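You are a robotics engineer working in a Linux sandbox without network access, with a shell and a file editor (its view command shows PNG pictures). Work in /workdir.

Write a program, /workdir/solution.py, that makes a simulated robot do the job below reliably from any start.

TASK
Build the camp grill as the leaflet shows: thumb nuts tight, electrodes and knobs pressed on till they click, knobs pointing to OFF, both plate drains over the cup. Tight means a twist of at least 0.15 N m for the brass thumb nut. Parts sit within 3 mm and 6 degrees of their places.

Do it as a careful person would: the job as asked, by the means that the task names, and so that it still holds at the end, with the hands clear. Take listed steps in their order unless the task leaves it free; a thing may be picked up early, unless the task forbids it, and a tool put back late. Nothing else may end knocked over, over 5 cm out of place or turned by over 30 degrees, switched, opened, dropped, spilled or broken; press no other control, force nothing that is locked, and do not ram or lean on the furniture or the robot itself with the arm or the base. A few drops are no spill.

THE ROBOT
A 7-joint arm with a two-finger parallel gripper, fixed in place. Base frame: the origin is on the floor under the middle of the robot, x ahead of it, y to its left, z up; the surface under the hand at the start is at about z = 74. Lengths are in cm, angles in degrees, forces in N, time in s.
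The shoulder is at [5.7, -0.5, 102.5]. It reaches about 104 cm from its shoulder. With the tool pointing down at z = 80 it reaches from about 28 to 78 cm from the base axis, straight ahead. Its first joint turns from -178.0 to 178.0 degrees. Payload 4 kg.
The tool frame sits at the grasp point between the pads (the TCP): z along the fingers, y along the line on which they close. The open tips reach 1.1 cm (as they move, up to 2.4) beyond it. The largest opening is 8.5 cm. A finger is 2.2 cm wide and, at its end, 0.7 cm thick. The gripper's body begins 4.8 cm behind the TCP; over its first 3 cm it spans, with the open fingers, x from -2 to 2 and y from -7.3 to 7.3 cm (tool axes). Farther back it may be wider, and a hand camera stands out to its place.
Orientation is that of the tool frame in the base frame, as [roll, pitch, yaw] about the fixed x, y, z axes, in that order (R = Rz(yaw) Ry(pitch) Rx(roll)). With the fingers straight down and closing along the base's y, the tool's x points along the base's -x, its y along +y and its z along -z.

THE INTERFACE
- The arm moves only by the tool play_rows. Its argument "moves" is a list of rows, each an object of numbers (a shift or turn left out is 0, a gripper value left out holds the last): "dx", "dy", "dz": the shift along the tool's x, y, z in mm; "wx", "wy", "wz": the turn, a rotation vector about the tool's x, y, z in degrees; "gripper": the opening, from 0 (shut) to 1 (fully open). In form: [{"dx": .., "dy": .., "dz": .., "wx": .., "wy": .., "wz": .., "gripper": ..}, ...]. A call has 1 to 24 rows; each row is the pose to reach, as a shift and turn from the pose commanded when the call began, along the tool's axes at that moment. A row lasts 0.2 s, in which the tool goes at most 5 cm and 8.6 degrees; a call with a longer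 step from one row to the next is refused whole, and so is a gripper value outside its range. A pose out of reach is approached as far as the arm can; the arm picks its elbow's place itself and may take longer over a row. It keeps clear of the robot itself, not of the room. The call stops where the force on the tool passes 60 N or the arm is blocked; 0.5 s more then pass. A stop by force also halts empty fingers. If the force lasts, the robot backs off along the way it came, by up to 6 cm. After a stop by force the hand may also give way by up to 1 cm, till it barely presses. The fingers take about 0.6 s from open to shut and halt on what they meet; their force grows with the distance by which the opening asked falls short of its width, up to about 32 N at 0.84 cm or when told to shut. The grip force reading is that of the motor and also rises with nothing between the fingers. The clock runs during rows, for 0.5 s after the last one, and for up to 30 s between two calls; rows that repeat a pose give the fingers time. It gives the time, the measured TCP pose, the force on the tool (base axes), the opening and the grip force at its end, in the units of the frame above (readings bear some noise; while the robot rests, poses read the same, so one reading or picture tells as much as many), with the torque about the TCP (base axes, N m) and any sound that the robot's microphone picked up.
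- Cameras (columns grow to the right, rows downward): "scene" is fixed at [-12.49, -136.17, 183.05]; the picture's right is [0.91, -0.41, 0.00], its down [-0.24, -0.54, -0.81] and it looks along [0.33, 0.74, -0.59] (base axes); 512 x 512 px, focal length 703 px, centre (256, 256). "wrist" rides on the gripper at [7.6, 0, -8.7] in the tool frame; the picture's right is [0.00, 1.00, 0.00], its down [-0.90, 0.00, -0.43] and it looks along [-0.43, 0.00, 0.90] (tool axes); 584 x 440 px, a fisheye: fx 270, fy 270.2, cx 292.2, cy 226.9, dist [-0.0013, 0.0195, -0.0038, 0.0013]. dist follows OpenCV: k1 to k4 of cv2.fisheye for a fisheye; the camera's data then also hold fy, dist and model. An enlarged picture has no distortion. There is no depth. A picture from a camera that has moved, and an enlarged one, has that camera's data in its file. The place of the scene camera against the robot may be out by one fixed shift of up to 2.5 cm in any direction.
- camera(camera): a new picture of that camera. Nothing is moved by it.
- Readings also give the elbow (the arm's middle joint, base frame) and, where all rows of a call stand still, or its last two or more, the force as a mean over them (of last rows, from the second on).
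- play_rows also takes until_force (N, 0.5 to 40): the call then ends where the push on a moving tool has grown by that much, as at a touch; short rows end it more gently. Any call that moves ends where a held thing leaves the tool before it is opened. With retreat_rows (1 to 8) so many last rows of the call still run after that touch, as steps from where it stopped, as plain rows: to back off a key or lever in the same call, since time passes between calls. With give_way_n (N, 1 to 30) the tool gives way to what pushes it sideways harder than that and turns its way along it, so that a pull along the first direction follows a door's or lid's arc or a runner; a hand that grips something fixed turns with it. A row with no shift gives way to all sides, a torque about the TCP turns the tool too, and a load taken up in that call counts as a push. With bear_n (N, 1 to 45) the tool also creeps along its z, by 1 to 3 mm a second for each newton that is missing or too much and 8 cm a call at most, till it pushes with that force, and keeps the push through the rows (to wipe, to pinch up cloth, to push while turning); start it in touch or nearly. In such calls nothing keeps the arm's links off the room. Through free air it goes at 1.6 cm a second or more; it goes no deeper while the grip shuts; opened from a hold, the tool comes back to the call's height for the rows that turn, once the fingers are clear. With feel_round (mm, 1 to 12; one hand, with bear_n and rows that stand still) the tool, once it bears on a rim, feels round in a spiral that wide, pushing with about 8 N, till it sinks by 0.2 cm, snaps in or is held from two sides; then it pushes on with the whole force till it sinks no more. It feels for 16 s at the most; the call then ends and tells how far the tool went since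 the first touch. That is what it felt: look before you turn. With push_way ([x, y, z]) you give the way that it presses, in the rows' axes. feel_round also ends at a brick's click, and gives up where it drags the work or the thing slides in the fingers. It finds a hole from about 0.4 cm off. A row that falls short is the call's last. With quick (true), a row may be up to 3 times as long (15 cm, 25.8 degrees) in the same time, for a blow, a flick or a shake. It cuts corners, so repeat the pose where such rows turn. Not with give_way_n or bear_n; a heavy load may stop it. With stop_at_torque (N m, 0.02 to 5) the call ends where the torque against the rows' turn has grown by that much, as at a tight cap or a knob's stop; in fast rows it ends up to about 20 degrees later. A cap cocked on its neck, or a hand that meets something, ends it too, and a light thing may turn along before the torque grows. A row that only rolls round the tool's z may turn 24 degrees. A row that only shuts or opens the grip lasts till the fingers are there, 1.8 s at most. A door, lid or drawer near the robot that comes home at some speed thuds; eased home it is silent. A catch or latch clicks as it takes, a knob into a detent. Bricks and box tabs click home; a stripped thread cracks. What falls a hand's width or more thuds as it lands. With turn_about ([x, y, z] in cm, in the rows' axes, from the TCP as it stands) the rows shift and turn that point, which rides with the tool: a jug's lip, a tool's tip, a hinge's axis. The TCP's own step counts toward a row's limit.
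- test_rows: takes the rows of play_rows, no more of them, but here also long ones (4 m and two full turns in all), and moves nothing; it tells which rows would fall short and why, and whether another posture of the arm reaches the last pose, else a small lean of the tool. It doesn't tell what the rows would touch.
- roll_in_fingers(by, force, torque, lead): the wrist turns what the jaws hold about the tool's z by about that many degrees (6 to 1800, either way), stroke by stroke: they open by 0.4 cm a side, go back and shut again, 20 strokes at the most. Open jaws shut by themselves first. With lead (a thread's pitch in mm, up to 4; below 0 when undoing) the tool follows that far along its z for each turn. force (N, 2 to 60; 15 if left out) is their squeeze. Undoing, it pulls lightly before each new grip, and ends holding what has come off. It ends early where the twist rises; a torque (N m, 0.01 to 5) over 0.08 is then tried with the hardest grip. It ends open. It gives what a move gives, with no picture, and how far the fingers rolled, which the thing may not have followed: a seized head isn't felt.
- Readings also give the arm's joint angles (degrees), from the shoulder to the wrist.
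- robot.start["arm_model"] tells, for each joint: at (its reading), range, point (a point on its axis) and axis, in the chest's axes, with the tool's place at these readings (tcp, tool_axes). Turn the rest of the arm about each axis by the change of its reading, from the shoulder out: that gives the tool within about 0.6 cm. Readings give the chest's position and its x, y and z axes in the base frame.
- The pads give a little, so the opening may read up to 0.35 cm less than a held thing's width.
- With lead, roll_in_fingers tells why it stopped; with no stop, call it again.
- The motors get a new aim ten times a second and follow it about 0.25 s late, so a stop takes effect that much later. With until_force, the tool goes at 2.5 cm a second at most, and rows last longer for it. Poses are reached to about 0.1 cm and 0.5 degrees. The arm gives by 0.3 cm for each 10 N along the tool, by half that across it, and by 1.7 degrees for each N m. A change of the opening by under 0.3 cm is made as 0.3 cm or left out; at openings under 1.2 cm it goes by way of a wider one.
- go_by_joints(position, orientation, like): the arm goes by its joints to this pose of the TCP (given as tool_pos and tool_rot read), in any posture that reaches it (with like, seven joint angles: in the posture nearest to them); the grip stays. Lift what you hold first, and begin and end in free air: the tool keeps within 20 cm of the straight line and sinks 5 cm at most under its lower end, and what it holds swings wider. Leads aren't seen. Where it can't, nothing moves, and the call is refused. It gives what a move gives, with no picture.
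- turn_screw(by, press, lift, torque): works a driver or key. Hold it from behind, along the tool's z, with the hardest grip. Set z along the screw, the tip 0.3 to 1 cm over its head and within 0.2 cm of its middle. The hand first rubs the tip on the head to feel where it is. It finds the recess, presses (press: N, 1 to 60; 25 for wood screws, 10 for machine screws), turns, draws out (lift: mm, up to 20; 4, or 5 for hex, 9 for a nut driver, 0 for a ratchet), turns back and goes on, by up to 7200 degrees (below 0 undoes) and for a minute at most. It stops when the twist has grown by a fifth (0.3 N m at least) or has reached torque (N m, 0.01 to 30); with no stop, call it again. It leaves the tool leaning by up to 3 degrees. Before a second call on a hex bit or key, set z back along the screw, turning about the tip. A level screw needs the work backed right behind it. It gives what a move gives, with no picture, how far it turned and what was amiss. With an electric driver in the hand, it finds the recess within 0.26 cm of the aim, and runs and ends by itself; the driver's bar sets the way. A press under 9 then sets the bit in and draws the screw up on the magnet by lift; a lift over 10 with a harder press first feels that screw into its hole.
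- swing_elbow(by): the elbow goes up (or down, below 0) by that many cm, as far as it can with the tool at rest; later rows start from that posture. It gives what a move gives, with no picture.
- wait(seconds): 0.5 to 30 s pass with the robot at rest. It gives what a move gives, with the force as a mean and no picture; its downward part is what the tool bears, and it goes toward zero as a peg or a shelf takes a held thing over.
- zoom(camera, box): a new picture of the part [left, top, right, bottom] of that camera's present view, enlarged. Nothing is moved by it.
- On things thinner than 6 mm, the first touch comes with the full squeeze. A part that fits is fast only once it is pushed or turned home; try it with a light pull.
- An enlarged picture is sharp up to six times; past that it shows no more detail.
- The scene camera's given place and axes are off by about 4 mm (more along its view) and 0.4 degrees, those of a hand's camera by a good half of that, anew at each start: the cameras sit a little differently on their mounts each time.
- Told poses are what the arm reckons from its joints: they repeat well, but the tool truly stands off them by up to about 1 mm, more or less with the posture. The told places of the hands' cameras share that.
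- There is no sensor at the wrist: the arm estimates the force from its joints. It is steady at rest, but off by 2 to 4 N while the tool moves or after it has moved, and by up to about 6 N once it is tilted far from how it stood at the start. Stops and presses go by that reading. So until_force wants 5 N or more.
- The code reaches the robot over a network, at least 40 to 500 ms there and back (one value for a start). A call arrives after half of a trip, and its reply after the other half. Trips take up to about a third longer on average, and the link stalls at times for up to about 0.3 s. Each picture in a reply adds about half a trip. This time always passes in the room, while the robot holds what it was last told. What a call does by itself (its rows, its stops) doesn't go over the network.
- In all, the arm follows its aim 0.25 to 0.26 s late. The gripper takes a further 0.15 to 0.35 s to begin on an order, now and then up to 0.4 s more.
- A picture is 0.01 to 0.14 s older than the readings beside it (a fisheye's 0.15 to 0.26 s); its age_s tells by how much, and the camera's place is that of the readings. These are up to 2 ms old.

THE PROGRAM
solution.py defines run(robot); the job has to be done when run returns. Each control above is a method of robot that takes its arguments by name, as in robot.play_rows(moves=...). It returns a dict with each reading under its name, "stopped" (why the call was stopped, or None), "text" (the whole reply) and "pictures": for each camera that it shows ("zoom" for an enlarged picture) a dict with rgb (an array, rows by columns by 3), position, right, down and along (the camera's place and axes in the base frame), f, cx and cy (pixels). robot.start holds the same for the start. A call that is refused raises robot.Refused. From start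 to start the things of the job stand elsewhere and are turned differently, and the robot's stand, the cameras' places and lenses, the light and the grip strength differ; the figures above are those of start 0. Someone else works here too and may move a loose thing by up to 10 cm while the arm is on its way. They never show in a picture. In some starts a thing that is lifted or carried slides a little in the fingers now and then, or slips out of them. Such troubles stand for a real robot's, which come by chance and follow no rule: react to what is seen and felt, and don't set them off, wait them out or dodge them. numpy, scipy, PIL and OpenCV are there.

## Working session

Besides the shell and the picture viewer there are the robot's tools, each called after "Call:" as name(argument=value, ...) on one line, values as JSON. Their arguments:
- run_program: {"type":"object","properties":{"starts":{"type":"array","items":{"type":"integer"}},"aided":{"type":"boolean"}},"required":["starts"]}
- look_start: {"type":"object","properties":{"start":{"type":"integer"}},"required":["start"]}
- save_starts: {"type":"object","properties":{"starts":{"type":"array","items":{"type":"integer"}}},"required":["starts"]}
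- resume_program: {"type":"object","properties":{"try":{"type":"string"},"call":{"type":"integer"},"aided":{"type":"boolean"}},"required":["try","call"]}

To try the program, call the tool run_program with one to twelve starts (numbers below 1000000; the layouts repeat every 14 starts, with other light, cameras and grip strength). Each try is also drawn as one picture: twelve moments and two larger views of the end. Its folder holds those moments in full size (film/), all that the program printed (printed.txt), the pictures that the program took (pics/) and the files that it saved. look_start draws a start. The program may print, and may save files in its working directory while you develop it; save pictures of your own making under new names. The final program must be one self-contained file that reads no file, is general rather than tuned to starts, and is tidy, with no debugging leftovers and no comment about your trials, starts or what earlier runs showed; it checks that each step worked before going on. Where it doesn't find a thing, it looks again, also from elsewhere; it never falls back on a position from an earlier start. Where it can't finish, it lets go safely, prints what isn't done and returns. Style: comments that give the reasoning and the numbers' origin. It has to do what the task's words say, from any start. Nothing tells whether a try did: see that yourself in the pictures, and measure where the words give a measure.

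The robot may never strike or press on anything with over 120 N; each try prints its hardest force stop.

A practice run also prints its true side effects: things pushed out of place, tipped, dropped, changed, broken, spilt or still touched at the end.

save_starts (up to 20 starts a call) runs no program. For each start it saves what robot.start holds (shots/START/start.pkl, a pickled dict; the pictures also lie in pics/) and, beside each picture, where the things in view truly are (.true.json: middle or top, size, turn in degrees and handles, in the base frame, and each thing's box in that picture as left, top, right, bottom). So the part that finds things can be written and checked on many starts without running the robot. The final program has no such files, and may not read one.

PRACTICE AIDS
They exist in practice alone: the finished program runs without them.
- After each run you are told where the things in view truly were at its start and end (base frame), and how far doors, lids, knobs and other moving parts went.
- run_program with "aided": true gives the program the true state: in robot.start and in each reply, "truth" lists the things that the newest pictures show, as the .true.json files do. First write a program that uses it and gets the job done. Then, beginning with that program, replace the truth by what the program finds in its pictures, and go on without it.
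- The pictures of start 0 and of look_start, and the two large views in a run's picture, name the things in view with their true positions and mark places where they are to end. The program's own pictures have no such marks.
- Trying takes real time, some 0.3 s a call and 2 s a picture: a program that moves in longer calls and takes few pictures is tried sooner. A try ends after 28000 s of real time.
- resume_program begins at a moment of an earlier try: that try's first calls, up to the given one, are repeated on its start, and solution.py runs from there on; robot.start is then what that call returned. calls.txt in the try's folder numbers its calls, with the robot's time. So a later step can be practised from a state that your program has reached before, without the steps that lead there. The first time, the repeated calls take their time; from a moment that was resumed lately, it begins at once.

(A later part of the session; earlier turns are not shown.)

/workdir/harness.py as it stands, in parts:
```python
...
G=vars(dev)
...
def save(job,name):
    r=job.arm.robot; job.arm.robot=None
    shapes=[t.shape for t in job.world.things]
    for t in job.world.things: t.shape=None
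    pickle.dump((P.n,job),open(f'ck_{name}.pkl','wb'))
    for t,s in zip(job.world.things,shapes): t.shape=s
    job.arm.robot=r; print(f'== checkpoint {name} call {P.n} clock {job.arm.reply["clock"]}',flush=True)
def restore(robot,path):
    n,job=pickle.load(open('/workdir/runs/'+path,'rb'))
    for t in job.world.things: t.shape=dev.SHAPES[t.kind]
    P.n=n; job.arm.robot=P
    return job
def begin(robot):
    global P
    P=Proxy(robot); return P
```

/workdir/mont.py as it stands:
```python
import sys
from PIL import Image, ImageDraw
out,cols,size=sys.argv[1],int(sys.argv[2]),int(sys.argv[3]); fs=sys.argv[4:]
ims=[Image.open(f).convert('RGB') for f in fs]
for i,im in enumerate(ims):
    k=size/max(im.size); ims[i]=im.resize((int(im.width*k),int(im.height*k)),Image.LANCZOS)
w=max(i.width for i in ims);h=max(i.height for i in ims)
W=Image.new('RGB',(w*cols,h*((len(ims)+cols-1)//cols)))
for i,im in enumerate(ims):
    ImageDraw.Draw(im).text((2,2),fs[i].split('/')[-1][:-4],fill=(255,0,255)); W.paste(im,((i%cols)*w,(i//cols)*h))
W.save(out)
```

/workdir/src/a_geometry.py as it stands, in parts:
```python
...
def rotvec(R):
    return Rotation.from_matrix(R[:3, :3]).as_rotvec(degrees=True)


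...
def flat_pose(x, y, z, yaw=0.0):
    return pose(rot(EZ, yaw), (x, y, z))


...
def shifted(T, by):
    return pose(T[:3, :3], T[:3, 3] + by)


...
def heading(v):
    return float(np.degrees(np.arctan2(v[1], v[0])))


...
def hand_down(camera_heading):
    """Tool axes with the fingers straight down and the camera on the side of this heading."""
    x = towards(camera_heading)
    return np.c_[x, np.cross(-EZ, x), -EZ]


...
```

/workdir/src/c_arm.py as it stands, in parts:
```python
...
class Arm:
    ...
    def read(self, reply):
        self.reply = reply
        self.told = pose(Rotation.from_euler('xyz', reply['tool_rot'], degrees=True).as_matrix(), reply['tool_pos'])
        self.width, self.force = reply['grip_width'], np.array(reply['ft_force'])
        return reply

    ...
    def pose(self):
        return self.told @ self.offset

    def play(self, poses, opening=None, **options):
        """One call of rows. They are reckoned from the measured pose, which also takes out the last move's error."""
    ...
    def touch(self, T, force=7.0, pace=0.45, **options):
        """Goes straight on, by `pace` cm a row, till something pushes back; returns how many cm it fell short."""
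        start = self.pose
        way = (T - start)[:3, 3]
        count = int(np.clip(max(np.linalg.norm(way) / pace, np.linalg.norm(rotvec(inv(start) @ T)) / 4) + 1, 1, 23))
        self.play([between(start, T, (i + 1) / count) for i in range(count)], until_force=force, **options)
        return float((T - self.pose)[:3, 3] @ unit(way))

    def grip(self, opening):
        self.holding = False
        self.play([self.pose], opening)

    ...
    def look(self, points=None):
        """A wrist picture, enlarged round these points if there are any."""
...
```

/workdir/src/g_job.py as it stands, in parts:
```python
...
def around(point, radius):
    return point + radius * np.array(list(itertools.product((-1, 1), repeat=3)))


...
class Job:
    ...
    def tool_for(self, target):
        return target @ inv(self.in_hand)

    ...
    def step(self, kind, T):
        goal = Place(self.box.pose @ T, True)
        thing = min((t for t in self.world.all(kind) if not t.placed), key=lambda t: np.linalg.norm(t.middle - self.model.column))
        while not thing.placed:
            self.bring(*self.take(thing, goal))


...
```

View /workdir/pics/leaf1.png

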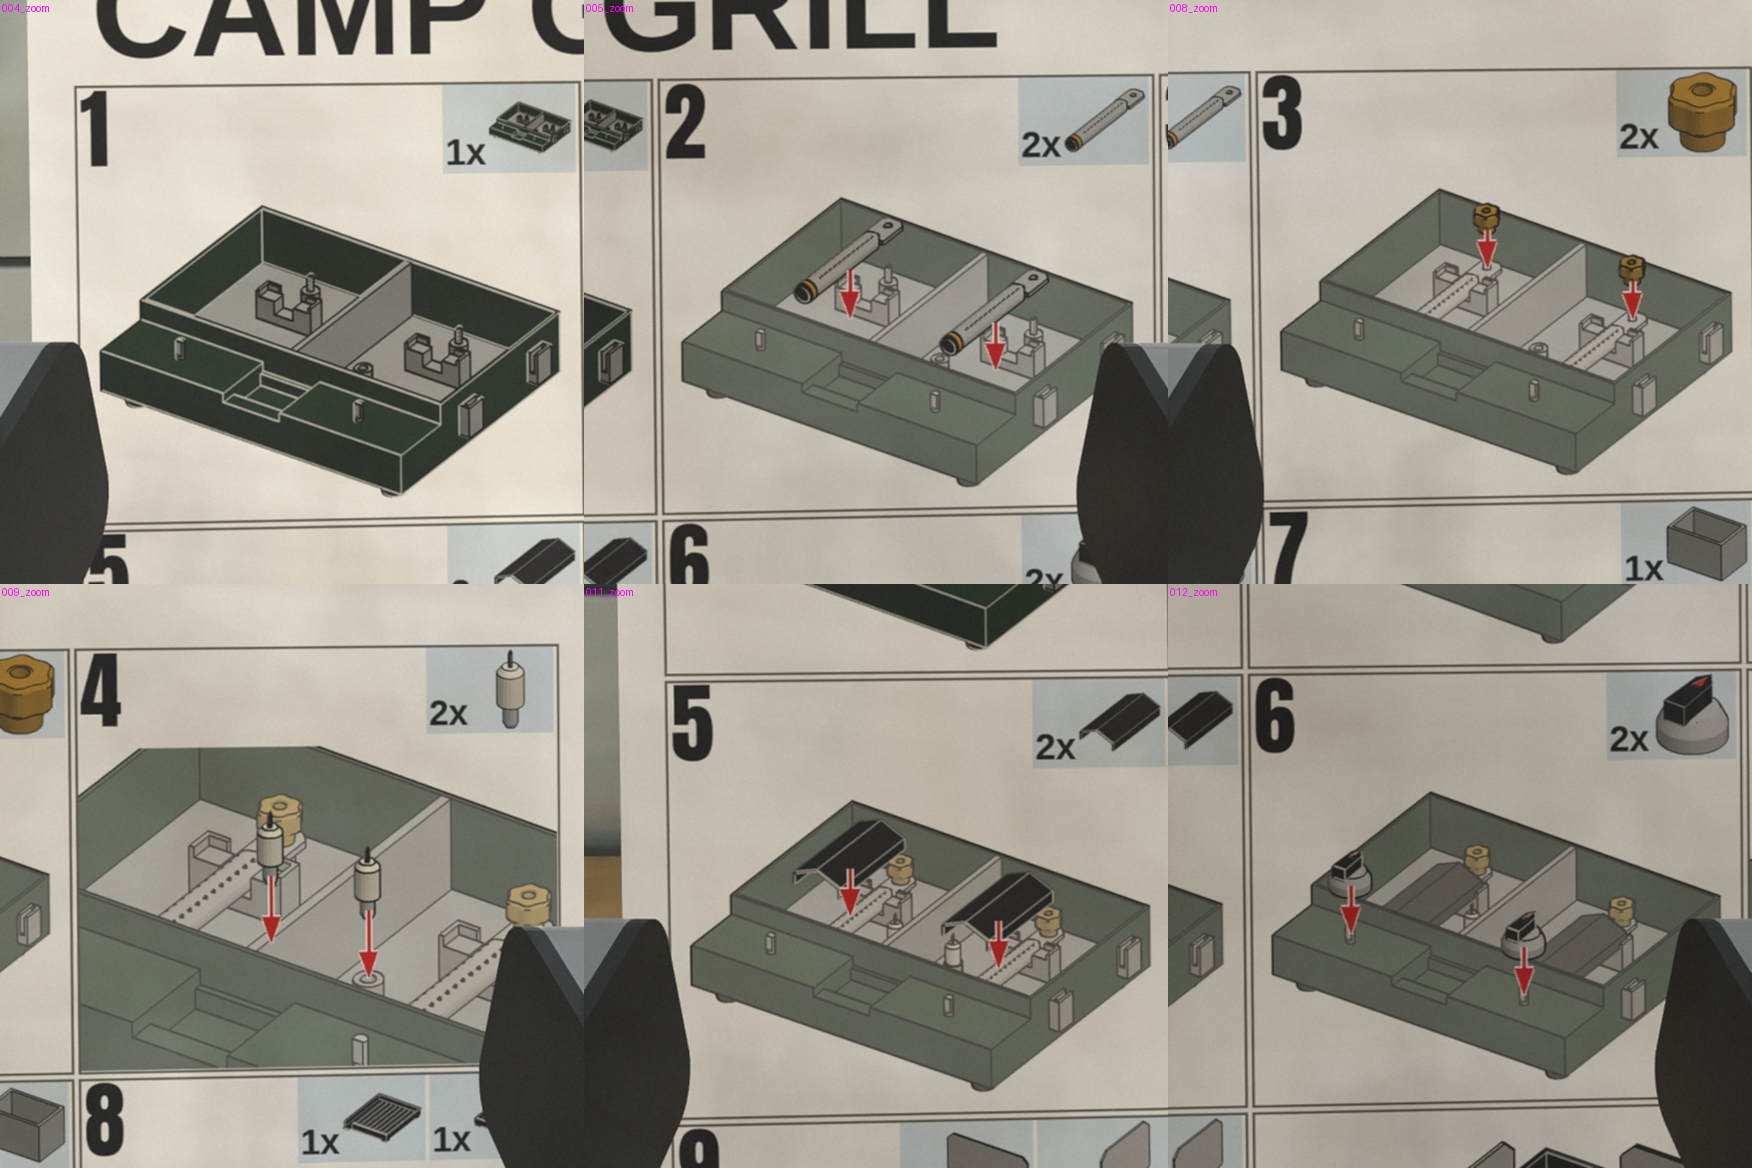

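View /workdir/pics/leaf2.png

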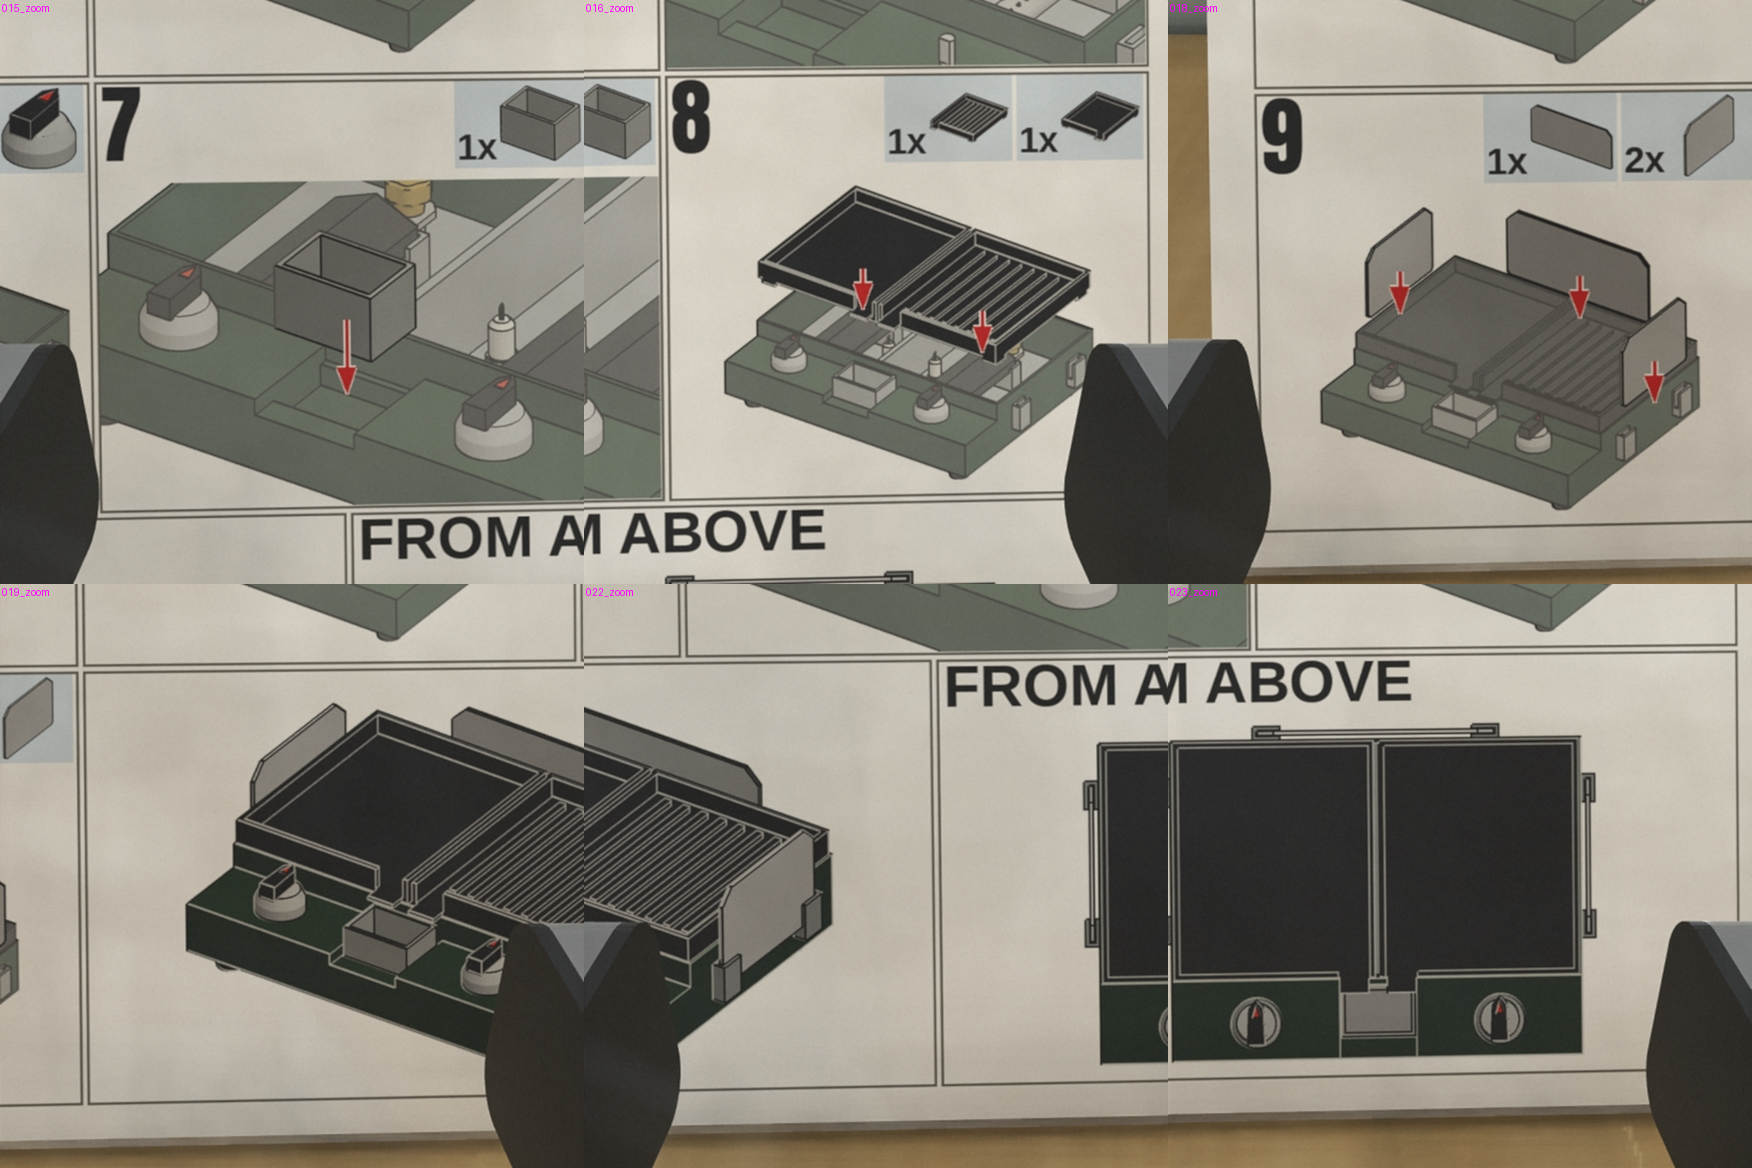

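Call:
run_program(starts=[2])

```text
start 2: the program ran to its end; ended at 149 s after 63 calls; force stops 0; side effects: none; picture: runs/012_start2/film.png
truly, at the start (base frame, cm): green fire box middle [48.1, 9.2, 77.7], turned -87.0 degrees; burner tube middle [32.4, 37.8, 75.5], turned 172.0 degrees; heat tent middle [33.8, -17.6, 75.1], turned -120.0 degrees; flat cooking plate middle [53.7, 36.7, 75.3], turned -93.0 degrees; burner tube middle [37.4, 37.1, 75.5], turned 172.0 degrees; heat tent middle [36.6, -30.8, 75.1], turned -179.0 degrees; ribbed cooking plate middle [52.7, -20.1, 75.3], turned -94.0 degrees; side wind guard middle [47.5, 57.6, 78.6], turned 25.0 degrees; side wind guard middle [49.0, 54.5, 78.6], turned 25.0 degrees; back wind guard middle [50.5, 51.3, 78.6], turned 25.0 degrees; drip cup middle [34.0, 62.1, 75.8], turned 105.0 degrees; brass thumb nut middle [74.5, -16.5, 75.0], turned -91.0 degrees; spark electrode middle [77.7, -11.1, 74.6], turned 10.0 degrees; grey gas knob middle [56.5, -35.8, 75.4], turned -132.0 degrees; brass thumb nut middle [66.0, -38.3, 75.0], turned -32.0 degrees; spark electrode middle [29.4, -33.1, 74.6], turned 81.0 degrees
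truly, at the end (base frame, cm): green fire box middle [48.1, 9.2, 77.7], turned -87.0 degrees; burner tube middle [49.2, 17.0, 78.0], turned -86.0 degrees; heat tent middle [33.8, -17.6, 75.1], turned -120.0 degrees; flat cooking plate middle [53.7, 36.7, 75.3], turned -93.0 degrees; burner tube middle [50.1, 1.6, 78.0], turned -86.0 degrees; heat tent middle [36.6, -30.8, 75.1], turned -179.0 degrees; ribbed cooking plate middle [52.7, -20.1, 75.3], turned -94.0 degrees; side wind guard middle [47.5, 57.6, 78.6], turned 25.0 degrees; side wind guard middle [49.0, 54.5, 78.6], turned 25.0 degrees; back wind guard middle [50.5, 51.3, 78.6], turned 25.0 degrees; drip cup middle [34.0, 62.1, 75.8], turned 105.0 degrees; brass thumb nut middle [74.5, -16.5, 75.0], turned -91.0 degrees; spark electrode middle [77.7, -11.1, 74.6], turned 10.0 degrees; grey gas knob middle [56.5, -35.8, 75.4], turned -132.0 degrees; brass thumb nut middle [66.0, -38.3, 75.0], turned -32.0 degrees; spark electrode middle [29.4, -33.1, 74.6], turned 81.0 degrees
[28] mount (-0.09 -0.07 0.28) (-0.17 0.08 -0.11) pads (0.03 0.04 0.22) 0.82 box (48.04 9.19 73.79) -86.47
== checkpoint survey call 28 clock 54.3
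box [48.   9.2 73.8]; leaflet [74.2 21.2 73.8]; ribbed plate [ 52.8 -20.1  73.8]; flat plate [53.8 36.6 73.8]; back guard [50.7 51.2 74.4]; side guard [47.1 54.  74.4]; side guard [47.3 58.5 74.4]; tent [ 36.8 -30.8  73.8]; tent [ 33.9 -17.6  73.8]; knob [ 43.4 -45.6  73.8]; knob [ 56.7 -35.9  73.8]; burner [37.5 37.1 75.1]; burner [32.6 37.8 75.3]; cup [34.1 62.  73.8]; block [ 47.2 -32.5  73.8]; nut [ 66.2 -38.4  73.8]; nut [ 74.7 -16.5  73.8]; electrode [ 78.1 -11.1  74.4]; electrode [ 29.5 -32.9  74.4]; [28] take burner 1 (55.20 46.67 77.26 4.79 -9.29 -152.55) -> (21.58 46.14 79.74 3.72 11.41 -18.04)
[31] inspect burner (0.09 4.06) 0.69
[34] short -0.00 (0.03 0.05 -0.00) (2.00 3.70 1.10)
[35] width 1.79 23.40 (1.70 3.40 1.30)
[39] in hand (0.17 0.01 -0.03) (0.87 0.10 -0.28) 0.70 (0.04 0.13 0.15 0.21 0.07 0.37)
[41] sight (-0.03 -0.02 0.03) 0.05 0.51 (0.10 0.06 0.40 0.61)
[42] aim (-0.02 0.08 1.95) (-0.37 0.09 -0.32) (2.00 1.50 -1.20)
[43] mate -0.01 (-0.01 0.00 -0.01) (1.60 2.00 1.10) clock: 111.7
tool_pos: [48.71, 17.0, 79.98]
tool_rot: [179.5, 12.1, 3.5]
ft_force: [1.6, 2.0, 1.1]
ft_torque: [-0.43, 0.27, 0.24]
grip_width: 1.79
gripper_force: 23.0
joint angles: [15.1, 45.5, -7.6, 
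== checkpoint 0 call 46 clock 116.5
[46] take burner 0 (50.26 49.52 76.83 -0.34 3.15 -147.80) -> (2.07 43.47 79.56 0.00 0.00 1.46)
[48] inspect burner (0.38 3.62) 0.73
[51] short 0.05 (-0.05 -0.02 0.05) (1.20 3.00 0.80)
[52] width 1.79 23.10 (1.10 3.00 0.90)
[56] in hand (0.04 -0.02 -0.01) (0.88 -0.09 -0.11) 0.69 (0.06 0.15 0.18 0.25 0.09 0.16)
[58] sight (-0.06 -0.01 0.04) -0.00 0.57 (0.08 0.05 0.43 0.64)
[59] aim (0.06 -0.02 1.93) (0.18 -0.00 -0.12) (0.30 3.10 -0.90)
[60] mate 0.04 (-0.00 -0.05 0.04) (-0.80 1.70 1.00) clock: 144.0
tool_pos: [49.3, 1.55, 79.85]
tool_rot: [178.6, 0.1, 3.3]
ft_force: [-0.8, 1.7, 1.0]
ft_torque: [-0.25, 0.04, 0.12]
grip_width: 1.79
gripper_force: 23.0
joint angles: [2.7, 36.5, -0.3, 10
== checkpoint 1 call 63 clock 148.9
```

```bash
cd /workdir && ls runs/012_start2 runs/012_start2/film; cat runs/012_start2/calls.txt | head -70; python mont.py pics/m1.png 3 584 runs/012_start2/o00[3-6]*.jpg
```

```text
runs/012_start2:
calls.txt
ck_0.pkl
ck_1.pkl
ck_survey.pkl
film
film.png
o0028_1_x.jpg
o0031_1_burner.jpg
o0039_1_burner.jpg
o0041_1_box.jpg
o0048_1_burner.jpg
o0056_1_burner.jpg
o0058_1_box.jpg
pics
printed.txt
solution.py

runs/012_start2/film:
00_0s.png
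01_12s.png
02_18s.png
03_32s.png
04_46s.png
05_85s.png
06_91s.png
07_101s.png
08_113s.png
09_128s.png
10_137s.png
11_149s.png
1 2.6 s go_by_joints
2 6.7 s play_rows
3 7.0 s camera
4 9.6 s play_rows
5 9.9 s camera
6 12.4 s play_rows
7 12.6 s camera
8 15.1 s play_rows
9 15.4 s camera
10 17.9 s play_rows
11 18.2 s camera
12 20.7 s play_rows
13 20.9 s camera
14 23.4 s play_rows
15 23.7 s camera
16 26.2 s play_rows
17 26.5 s camera
18 32.0 s play_rows
19 35.7 s play_rows
20 36.0 s zoom
21 40.9 s play_rows
22 41.1 s zoom
23 46.0 s play_rows
24 46.3 s zoom
25 51.0 s play_rows
26 51.3 s zoom
27 54.3 s play_rows
28 54.6 s zoom
29 85.3 s play_rows
30 88.2 s play_rows
31 88.5 s zoom
32 90.7 s play_rows
33 92.2 s play_rows
34 94.2 s play_rows
35 95.7 s play_rows
36 97.5 s play_rows
37 101.2 s play_rows
38 104.9 s play_rows
39 105.2 s zoom
40 107.2 s play_rows
41 107.5 s zoom
42 108.9 s play_rows
43 111.7 s play_rows
44 113.1 s play_rows
45 114.9 s play_rows
46 116.5 s play_rows
47 120.8 s play_rows
48 121.1 s zoom
49 123.1 s play_rows
50 124.7 s play_rows
51 126.7 s play_rows
52 128.0 s play_rows
53 129.8 s play_rows
54 133.5 s play_rows
55 137.2 s play_rows
56 137.5 s zoom
57 139.6 s play_rows
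58 139.8 s zoom
59 141.2 s play_rows
60 144.0 s play_rows
61 145.5 s play_rows
62 147.3 s play_rows
63 148.9 s play_rows
```

View /workdir/runs/012_start2/film.png

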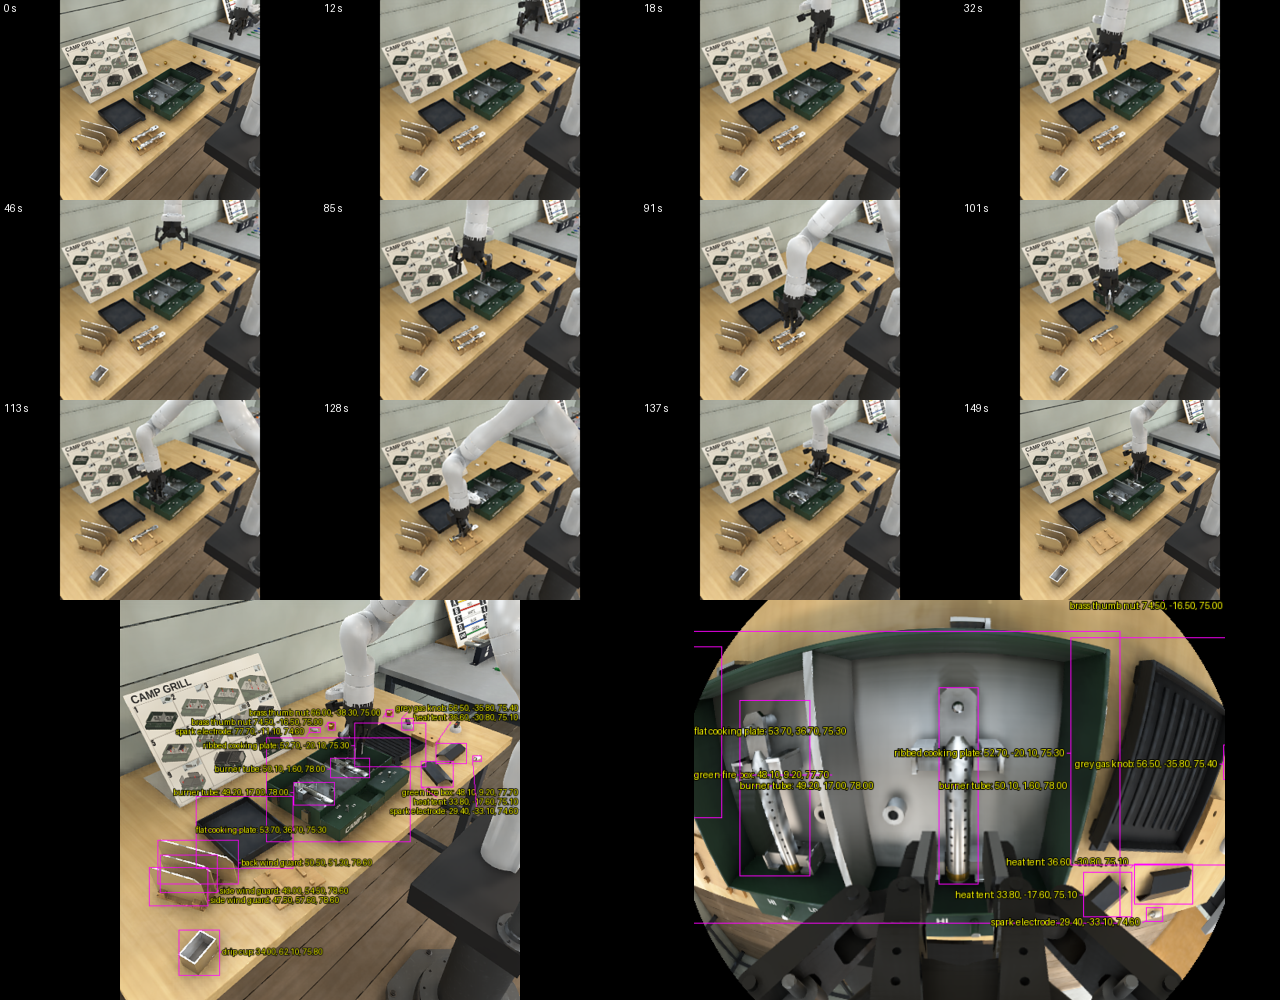

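View /workdir/pics/m1.png

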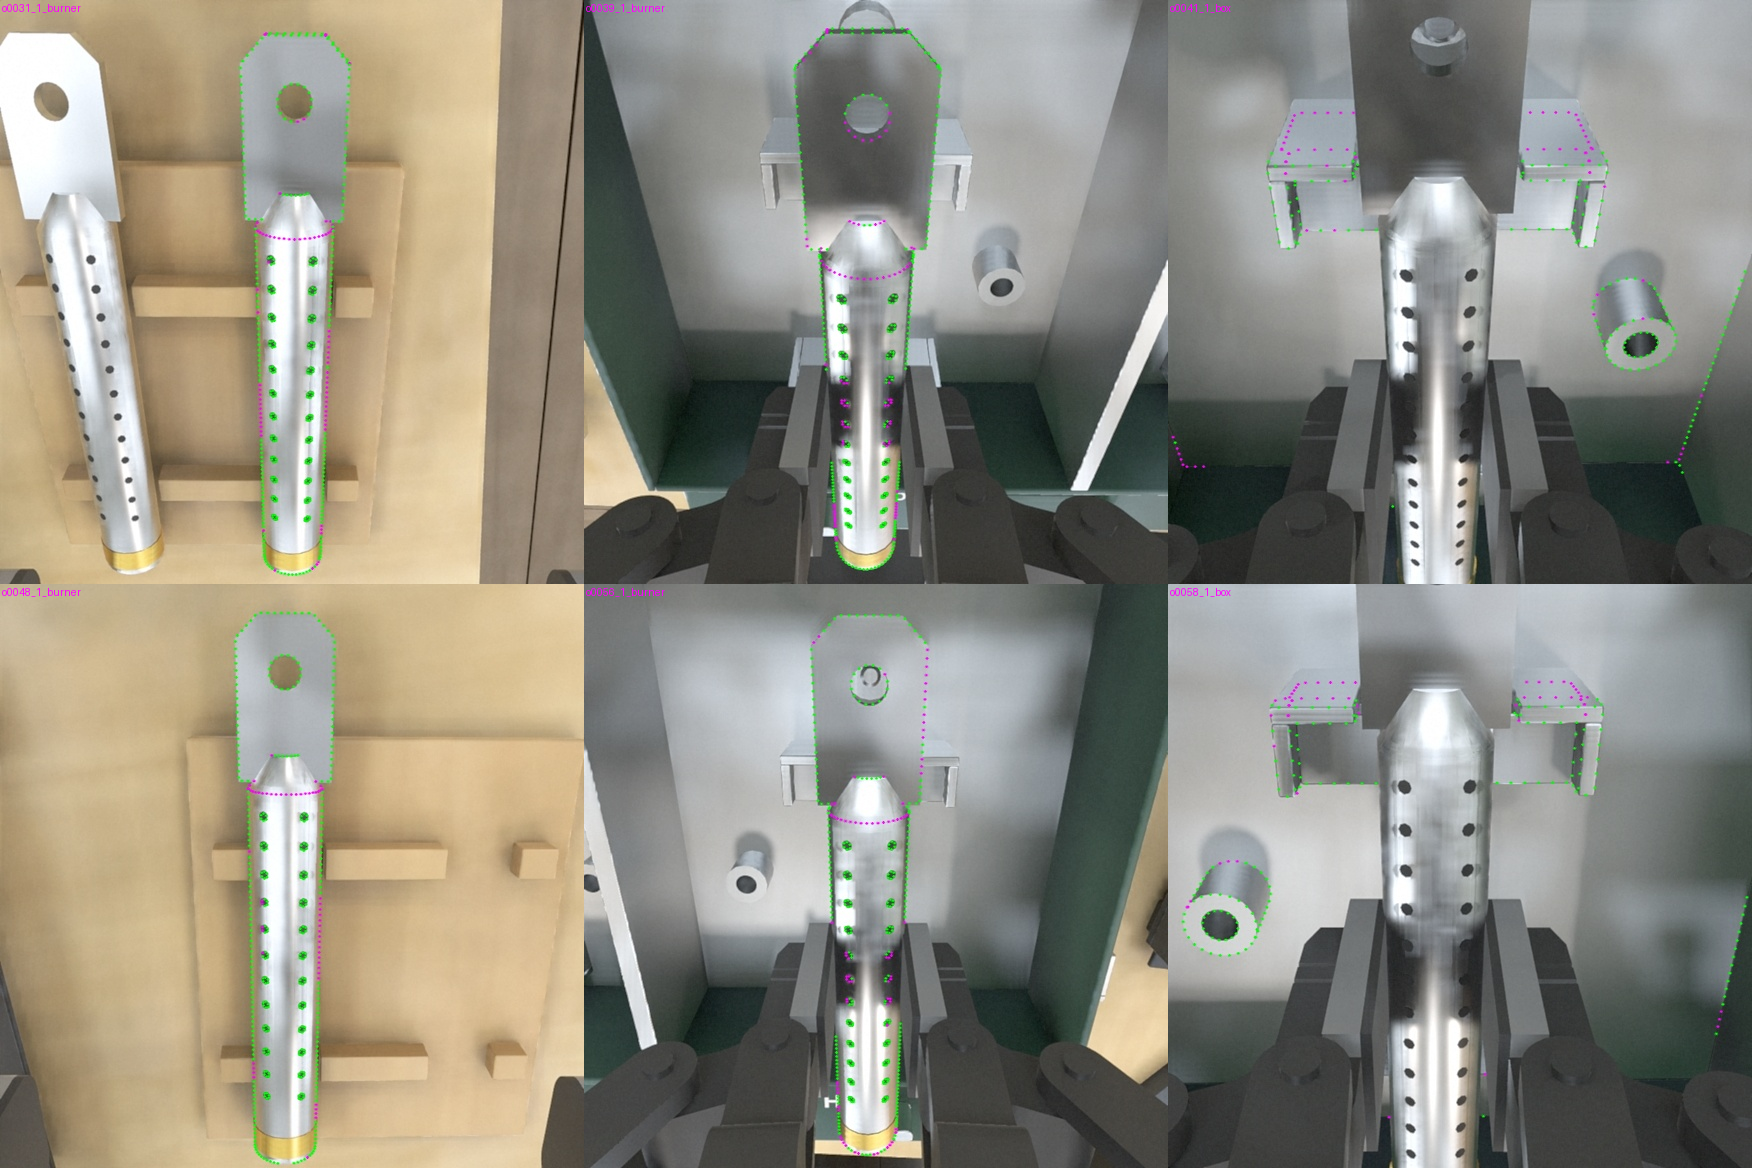

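```bash
cd /workdir && cat > solution.py <<'E'
import sys; sys.path.insert(0,'/workdir')
import harness as H
from dev import *
import dev
log=H.log
def mate(self, grasp, target):
    arm, thing = self.arm, self.held
    T = self.tool_for(target)
    arm.go(shifted(T, EZ * (ENTRY[thing.kind] + 0.3)), 0.3)
    log('aim', (arm.pose - T)[:3, 3], rotvec(arm.pose @ inv(T)), arm.force)
    arm.look(around(arm.pose[:3,3]-2*EZ,2))
    short = arm.touch(shifted(T, -0.3 * EZ), 6, 0.25) - 0.3
    log('mate', short, (arm.pose - T)[:3, 3], arm.force, arm.reply['text'])
    arm.look(around(arm.pose[:3,3]-2*EZ,2))
    H.save(self,'nut')
    start=arm.pose
    arm.play([start@flat_pose(0,0,0,20*i) for i in range(1,7)],bear_n=4,stop_at_torque=0.2)
    log('turn',(arm.pose - T)[:3, 3], arm.reply['text'])
    for i in range(3):
        arm.read(arm.robot.roll_in_fingers(by=720,force=15,torque=0.2,lead=1.5))
        log('roll',(arm.pose - T)[:3, 3], arm.reply['text'])
        arm.look(around(arm.pose[:3,3]-2*EZ,2))
    thing.placed=True
Job.mate=mate
def run(robot):
    H.begin(robot); job=H.restore(robot,'012_start2/ck_1.pkl')
    job.step(*STEPS[2])
E
```

```text
(no output)
```

Call:
resume_program(try="012_start2", call=63)

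```text
start 2: the program ran to its end; ended at 351 s after 22 calls; force stops 0; side effects: none; picture: runs/013_start2/film.png
truly, at the start (base frame, cm): green fire box middle [48.1, 9.2, 77.7], turned -87.0 degrees; burner tube middle [32.4, 37.8, 75.5], turned 172.0 degrees; heat tent middle [33.8, -17.6, 75.1], turned -120.0 degrees; flat cooking plate middle [53.7, 36.7, 75.3], turned -93.0 degrees; burner tube middle [37.4, 37.1, 75.5], turned 172.0 degrees; heat tent middle [36.6, -30.8, 75.1], turned -179.0 degrees; ribbed cooking plate middle [52.7, -20.1, 75.3], turned -94.0 degrees; side wind guard middle [47.5, 57.6, 78.6], turned 25.0 degrees; side wind guard middle [49.0, 54.5, 78.6], turned 25.0 degrees; back wind guard middle [50.5, 51.3, 78.6], turned 25.0 degrees; drip cup middle [34.0, 62.1, 75.8], turned 105.0 degrees; brass thumb nut middle [74.5, -16.5, 75.0], turned -91.0 degrees; spark electrode middle [77.7, -11.1, 74.6], turned 10.0 degrees; grey gas knob middle [56.5, -35.8, 75.4], turned -132.0 degrees; brass thumb nut middle [66.0, -38.3, 75.0], turned -32.0 degrees; spark electrode middle [29.4, -33.1, 74.6], turned 81.0 degrees
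truly, at the end (base frame, cm): green fire box middle [48.1, 9.3, 77.7], turned -87.0 degrees; burner tube middle [49.2, 17.0, 78.0], turned -86.0 degrees; heat tent middle [33.8, -17.6, 75.1], turned -120.0 degrees; flat cooking plate middle [53.7, 36.7, 75.3], turned -93.0 degrees; burner tube middle [50.1, 1.6, 78.0], turned -86.0 degrees; heat tent middle [36.6, -30.8, 75.1], turned -179.0 degrees; ribbed cooking plate middle [52.7, -20.1, 75.3], turned -94.0 degrees; side wind guard middle [47.5, 57.6, 78.6], turned 25.0 degrees; side wind guard middle [49.0, 54.5, 78.6], turned 25.0 degrees; back wind guard middle [50.5, 51.3, 78.6], turned 25.0 degrees; drip cup middle [34.0, 62.1, 75.8], turned 105.0 degrees; brass thumb nut middle [55.1, 17.4, 79.2], turned -46.0 degrees; grey gas knob middle [56.5, -35.8, 75.4], turned -132.0 degrees; brass thumb nut middle [66.0, -38.3, 75.0], turned -32.0 degrees; spark electrode middle [29.4, -33.1, 74.6], turned 81.0 degrees; grey gas knob middle [43.2, -45.5, 75.4], turned 10.0 degrees
20 1.80 1.80) clock: 171.9
tool_pos: [55.18, 17.42, 82.31]
tool_rot: [179.7, 0.8, 36.0]
ft_force: [2.2, 1.8, 1.8]
ft_torque: [-0.27, 0.29, 0.08]
grip_width: 2.07
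gripper_force: 23.3
joint angles: [16.0, 42.9, -6.1, 87.2, 6.0, 50.9, 11.6]
elbow: [33.59, 7.41, 133.39]
joints allow a turn about the tool's z of: [240.0, -200.0]
chest position: [-0.0, -0.01, 102.48]
chest axes: [[1.0, 0.0, 0.0], [0.0, 1.0, 0.0], [0.0, 0.0, 1.0]]
stopped in row 7: the force on the tool changed by as much as was asked; the commanded pose now lies on the row's line, as far along as the tool got
== checkpoint nut call 78 clock 171.9
[79] turn (-0.14 -0.20 0.49) clock: 177.3
tool_pos: [55.17, 17.32, 82.27]
tool_rot: [179.3, -0.6, -83.9]
ft_force: [-1.5, -0.5, 3.6]
ft_torque: [-0.58, 0.43, 0.13]
grip_width: 2.07
gripper_force: 23.0
joint angles: [34.6, 44.2, 25.6, 88.1, -21.5, 53.5, -86.1]
elbow: [30.7, 16.31, 132.4]
joints allow a turn about the tool's z of: [120.0, -320.0]
chest position: [-0.01, -0.02, 102.48]
chest axes: [[1.0, 0.0, 0.0001], [0.0, 1.0, 0.0001], [-0.0001, -0.0001, 1.0]]
[80] roll (-0.16 -0.05 0.51) clock: 235.7
tool_pos: [55.15, 17.47, 82.29]
tool_rot: [179.3, -1.3, -84.2]
ft_force: [0.6, 0.8, -1.2]
mean force: [0.59, 0.69, -1.19]
ft_torque: [-0.12, 0.09, 0.11]
grip_width: 3.19
gripper_force: 0.1
joint angles: [34.3, 44.2, 24.2, 87.8, -19.5, 53.3, -88.4]
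elbow: [30.71, 16.19, 132.5]
chest position: [-0.0, -0.01, 102.48]
chest axes: [[1.0, 0.0, 0.0], [0.0, 1.0, 0.0], [0.0, 0.0, 1.0]]
fingers rolled: 720.0
strokes: 6
[82] roll (-0.11 -0.16 0.52) clock: 295.1
tool_pos: [55.2, 17.36, 82.3]
tool_rot: [178.7, -1.4, -84.5]
ft_force: [1.9, 1.4, -1.0]
mean force: [1.77, 1.36, -1.13]
ft_torque: [-0.13, 0.27, 0.1]
grip_width: 3.19
gripper_force: 0.1
joint angles: [33.8, 44.4, 23.8, 87.0, -19.0, 54.2, -89.0]
elbow: [31.0, 16.0, 132.3]
chest position: [-0.0, -0.01, 102.48]
chest axes: [[1.0, 0.0, 0.0], [0.0, 1.0, 0.0], [0.0, 0.0, 1.0]]
fingers rolled: 720.0
strokes: 6
[84] roll (-0.13 -0.14 0.48) clock: 350.7
tool_pos: [55.19, 17.37, 82.26]
tool_rot: [179.4, -1.7, -105.6]
ft_force: [2.7, 3.4, -1.6]
mean force: [2.72, 3.43, -1.58]
ft_torque: [-0.48, 0.44, 0.08]
grip_width: 3.19
gripper_force: 0.0
joint angles: [36.7, 45.2, 28.8, 87.4, -23.2, 54.9, -106.8]
elbow: [30.49, 17.51, 131.91]
chest position: [-0.0, -0.01, 102.48]
chest axes: [[1.0, 0.0, 0.0], [0.0, 1.0, 0.0], [0.0, 0.0, 1.0]]
fingers rolled: 592.0
strokes: 6
stopped: the twist at the wrist rose to the torque asked for
```

```bash
cd /workdir && grep '^\[' runs/013_start2/printed.txt | cut -c1-200; ls runs/013_start2 runs/013_start2/pics; python mont.py pics/m1.png 4 440 runs/013_start2/o00*.jpg $(ls runs/013_start2/pics/*zoom.png | tail -5)
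```

```text
[63] take nut 0 (-13.51 70.60 77.18 0.00 0.00 -24.36) -> (19.41 52.24 81.38 0.00 0.00 14.13)
[65] inspect nut (0.06 6.56) 0.40
[68] short -0.05 (-0.03 -0.03 -0.05) (2.30 2.10 0.80)
[69] width 2.07 22.70 (2.10 1.90 1.00)
[72] in hand (-0.09 0.07 0.18) (0.27 0.79 2.49) 0.43 (0.14 0.10 0.32 0.41 0.12 0.10)
[74] sight (-0.05 -0.01 -0.01) -0.01 0.66 (0.04 0.06 0.38 0.36)
[75] aim (-0.03 0.03 1.58) (-0.04 -0.02 -0.01) (1.70 1.20 0.30)
[77] mate 0.53 (-0.04 -0.08 0.53) (2.20 1.80 1.80) clock: 171.9
[79] turn (-0.14 -0.20 0.49) clock: 177.3
[80] roll (-0.16 -0.05 0.51) clock: 235.7
[82] roll (-0.11 -0.16 0.52) clock: 295.1
[84] roll (-0.13 -0.14 0.48) clock: 350.7
runs/013_start2:
calls.txt
ck_nut.pkl
film
film.png
o0065_1_nut.jpg
o0072_1_nut.jpg
o0074_1_box.jpg
pics
printed.txt
solution.py

runs/013_start2/pics:
084_zoom.json
084_zoom.png
093_zoom.json
093_zoom.png
095_zoom.json
095_zoom.png
097_zoom.json
097_zoom.png
099_zoom.json
099_zoom.png
104_zoom.json
104_zoom.png
107_zoom.json
107_zoom.png
110_zoom.json
110_zoom.png
```

View /workdir/pics/m1.png

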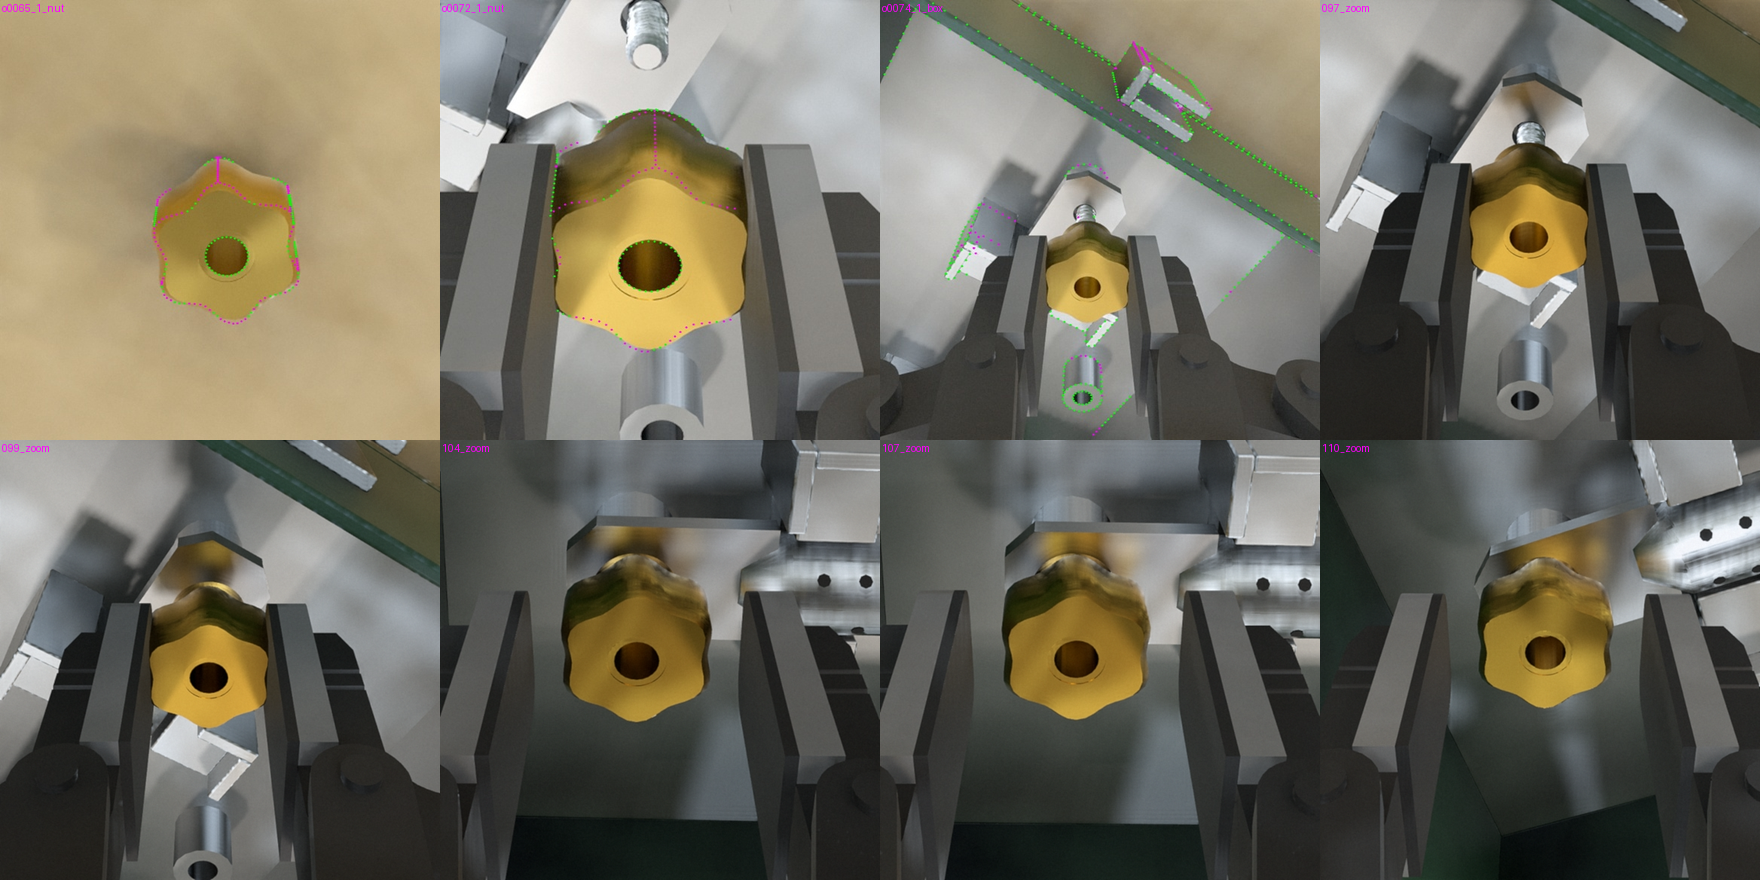

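```bash
cd /workdir
cat > solution.py <<'E'
import sys; sys.path.insert(0,'/workdir')
import harness as H
from dev import *
import dev
log=H.log
def brief(arm):
    r=arm.reply
    extra=[l for l in r['text'].split('\n') if not l.split(':')[0] in ('clock','tool_pos','tool_rot','ft_force','ft_torque','grip_width','gripper_force','joint angles','elbow','chest position','chest axes') and not l.startswith('joints allow')]
    return (r['clock'],r['tool_pos'],r['tool_rot'],'F',r['ft_force'],'T',r['ft_torque'],'w',r['grip_width'],'J',np.round(r['joint angles']).astype(int),extra)
def run(robot):
    H.begin(robot); job=H.restore(robot,'013_start2/ck_nut.pkl'); arm=job.arm
    print({k:v for k,v in robot.start.items() if k not in('pictures','text','arm_model')})
    T0=arm.pose
    for i in range(2):
        arm.read(arm.robot.roll_in_fingers(by=1800,force=15,torque=0.2,lead=0.8))
        log('roll',*brief(arm))
        if arm.reply['stopped']: break
    arm.holding=False
    arm.look(around(arm.pose[:3,3]-2*EZ,2))
    arm.go(pose(hand_down(heading(arm.pose[:3,0])),T0[:3,3]-0.5*EZ)); log('go',*brief(arm))
    arm.grip(0); log('grip',*brief(arm))
    for k in range(3):
        s=arm.pose
        arm.play([s@flat_pose(0,0,0,1.5*i) for i in range(1,25)],stop_at_torque=0.25); log('turn',*brief(arm))
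        arm.read(arm.robot.wait(seconds=1)); log('wait',*brief(arm))
        arm.grip(3); log('open',*brief(arm))
        arm.look(around(arm.pose[:3,3]-2*EZ,2))
        arm.grip(0); log('grip',*brief(arm))
    arm.grip(3)
E
python - <<'E'
import re
s=open('/workdir/harness.py').read()
s+='''def brief(arm):
    r=arm.reply
    extra=[l[:150] for l in r['text'].split('\\n') if not l.split(':')[0] in ('clock','tool_pos','tool_rot','ft_force','ft_torque','grip_width','gripper_force','joint angles','elbow','chest position','chest axes') and not l.startswith('joints allow')]
    return ' '.join(map(fmt,(r['clock'],r['tool_pos'],r['tool_rot'],'F',r['ft_force'],'T',r['ft_torque'],'w',r['grip_width'],'J',np.round(r['joint angles']).astype(int),extra)))
G['brief']=brief
'''
open('/workdir/harness.py','w').write(s)
E
```

```text
(no output)
```

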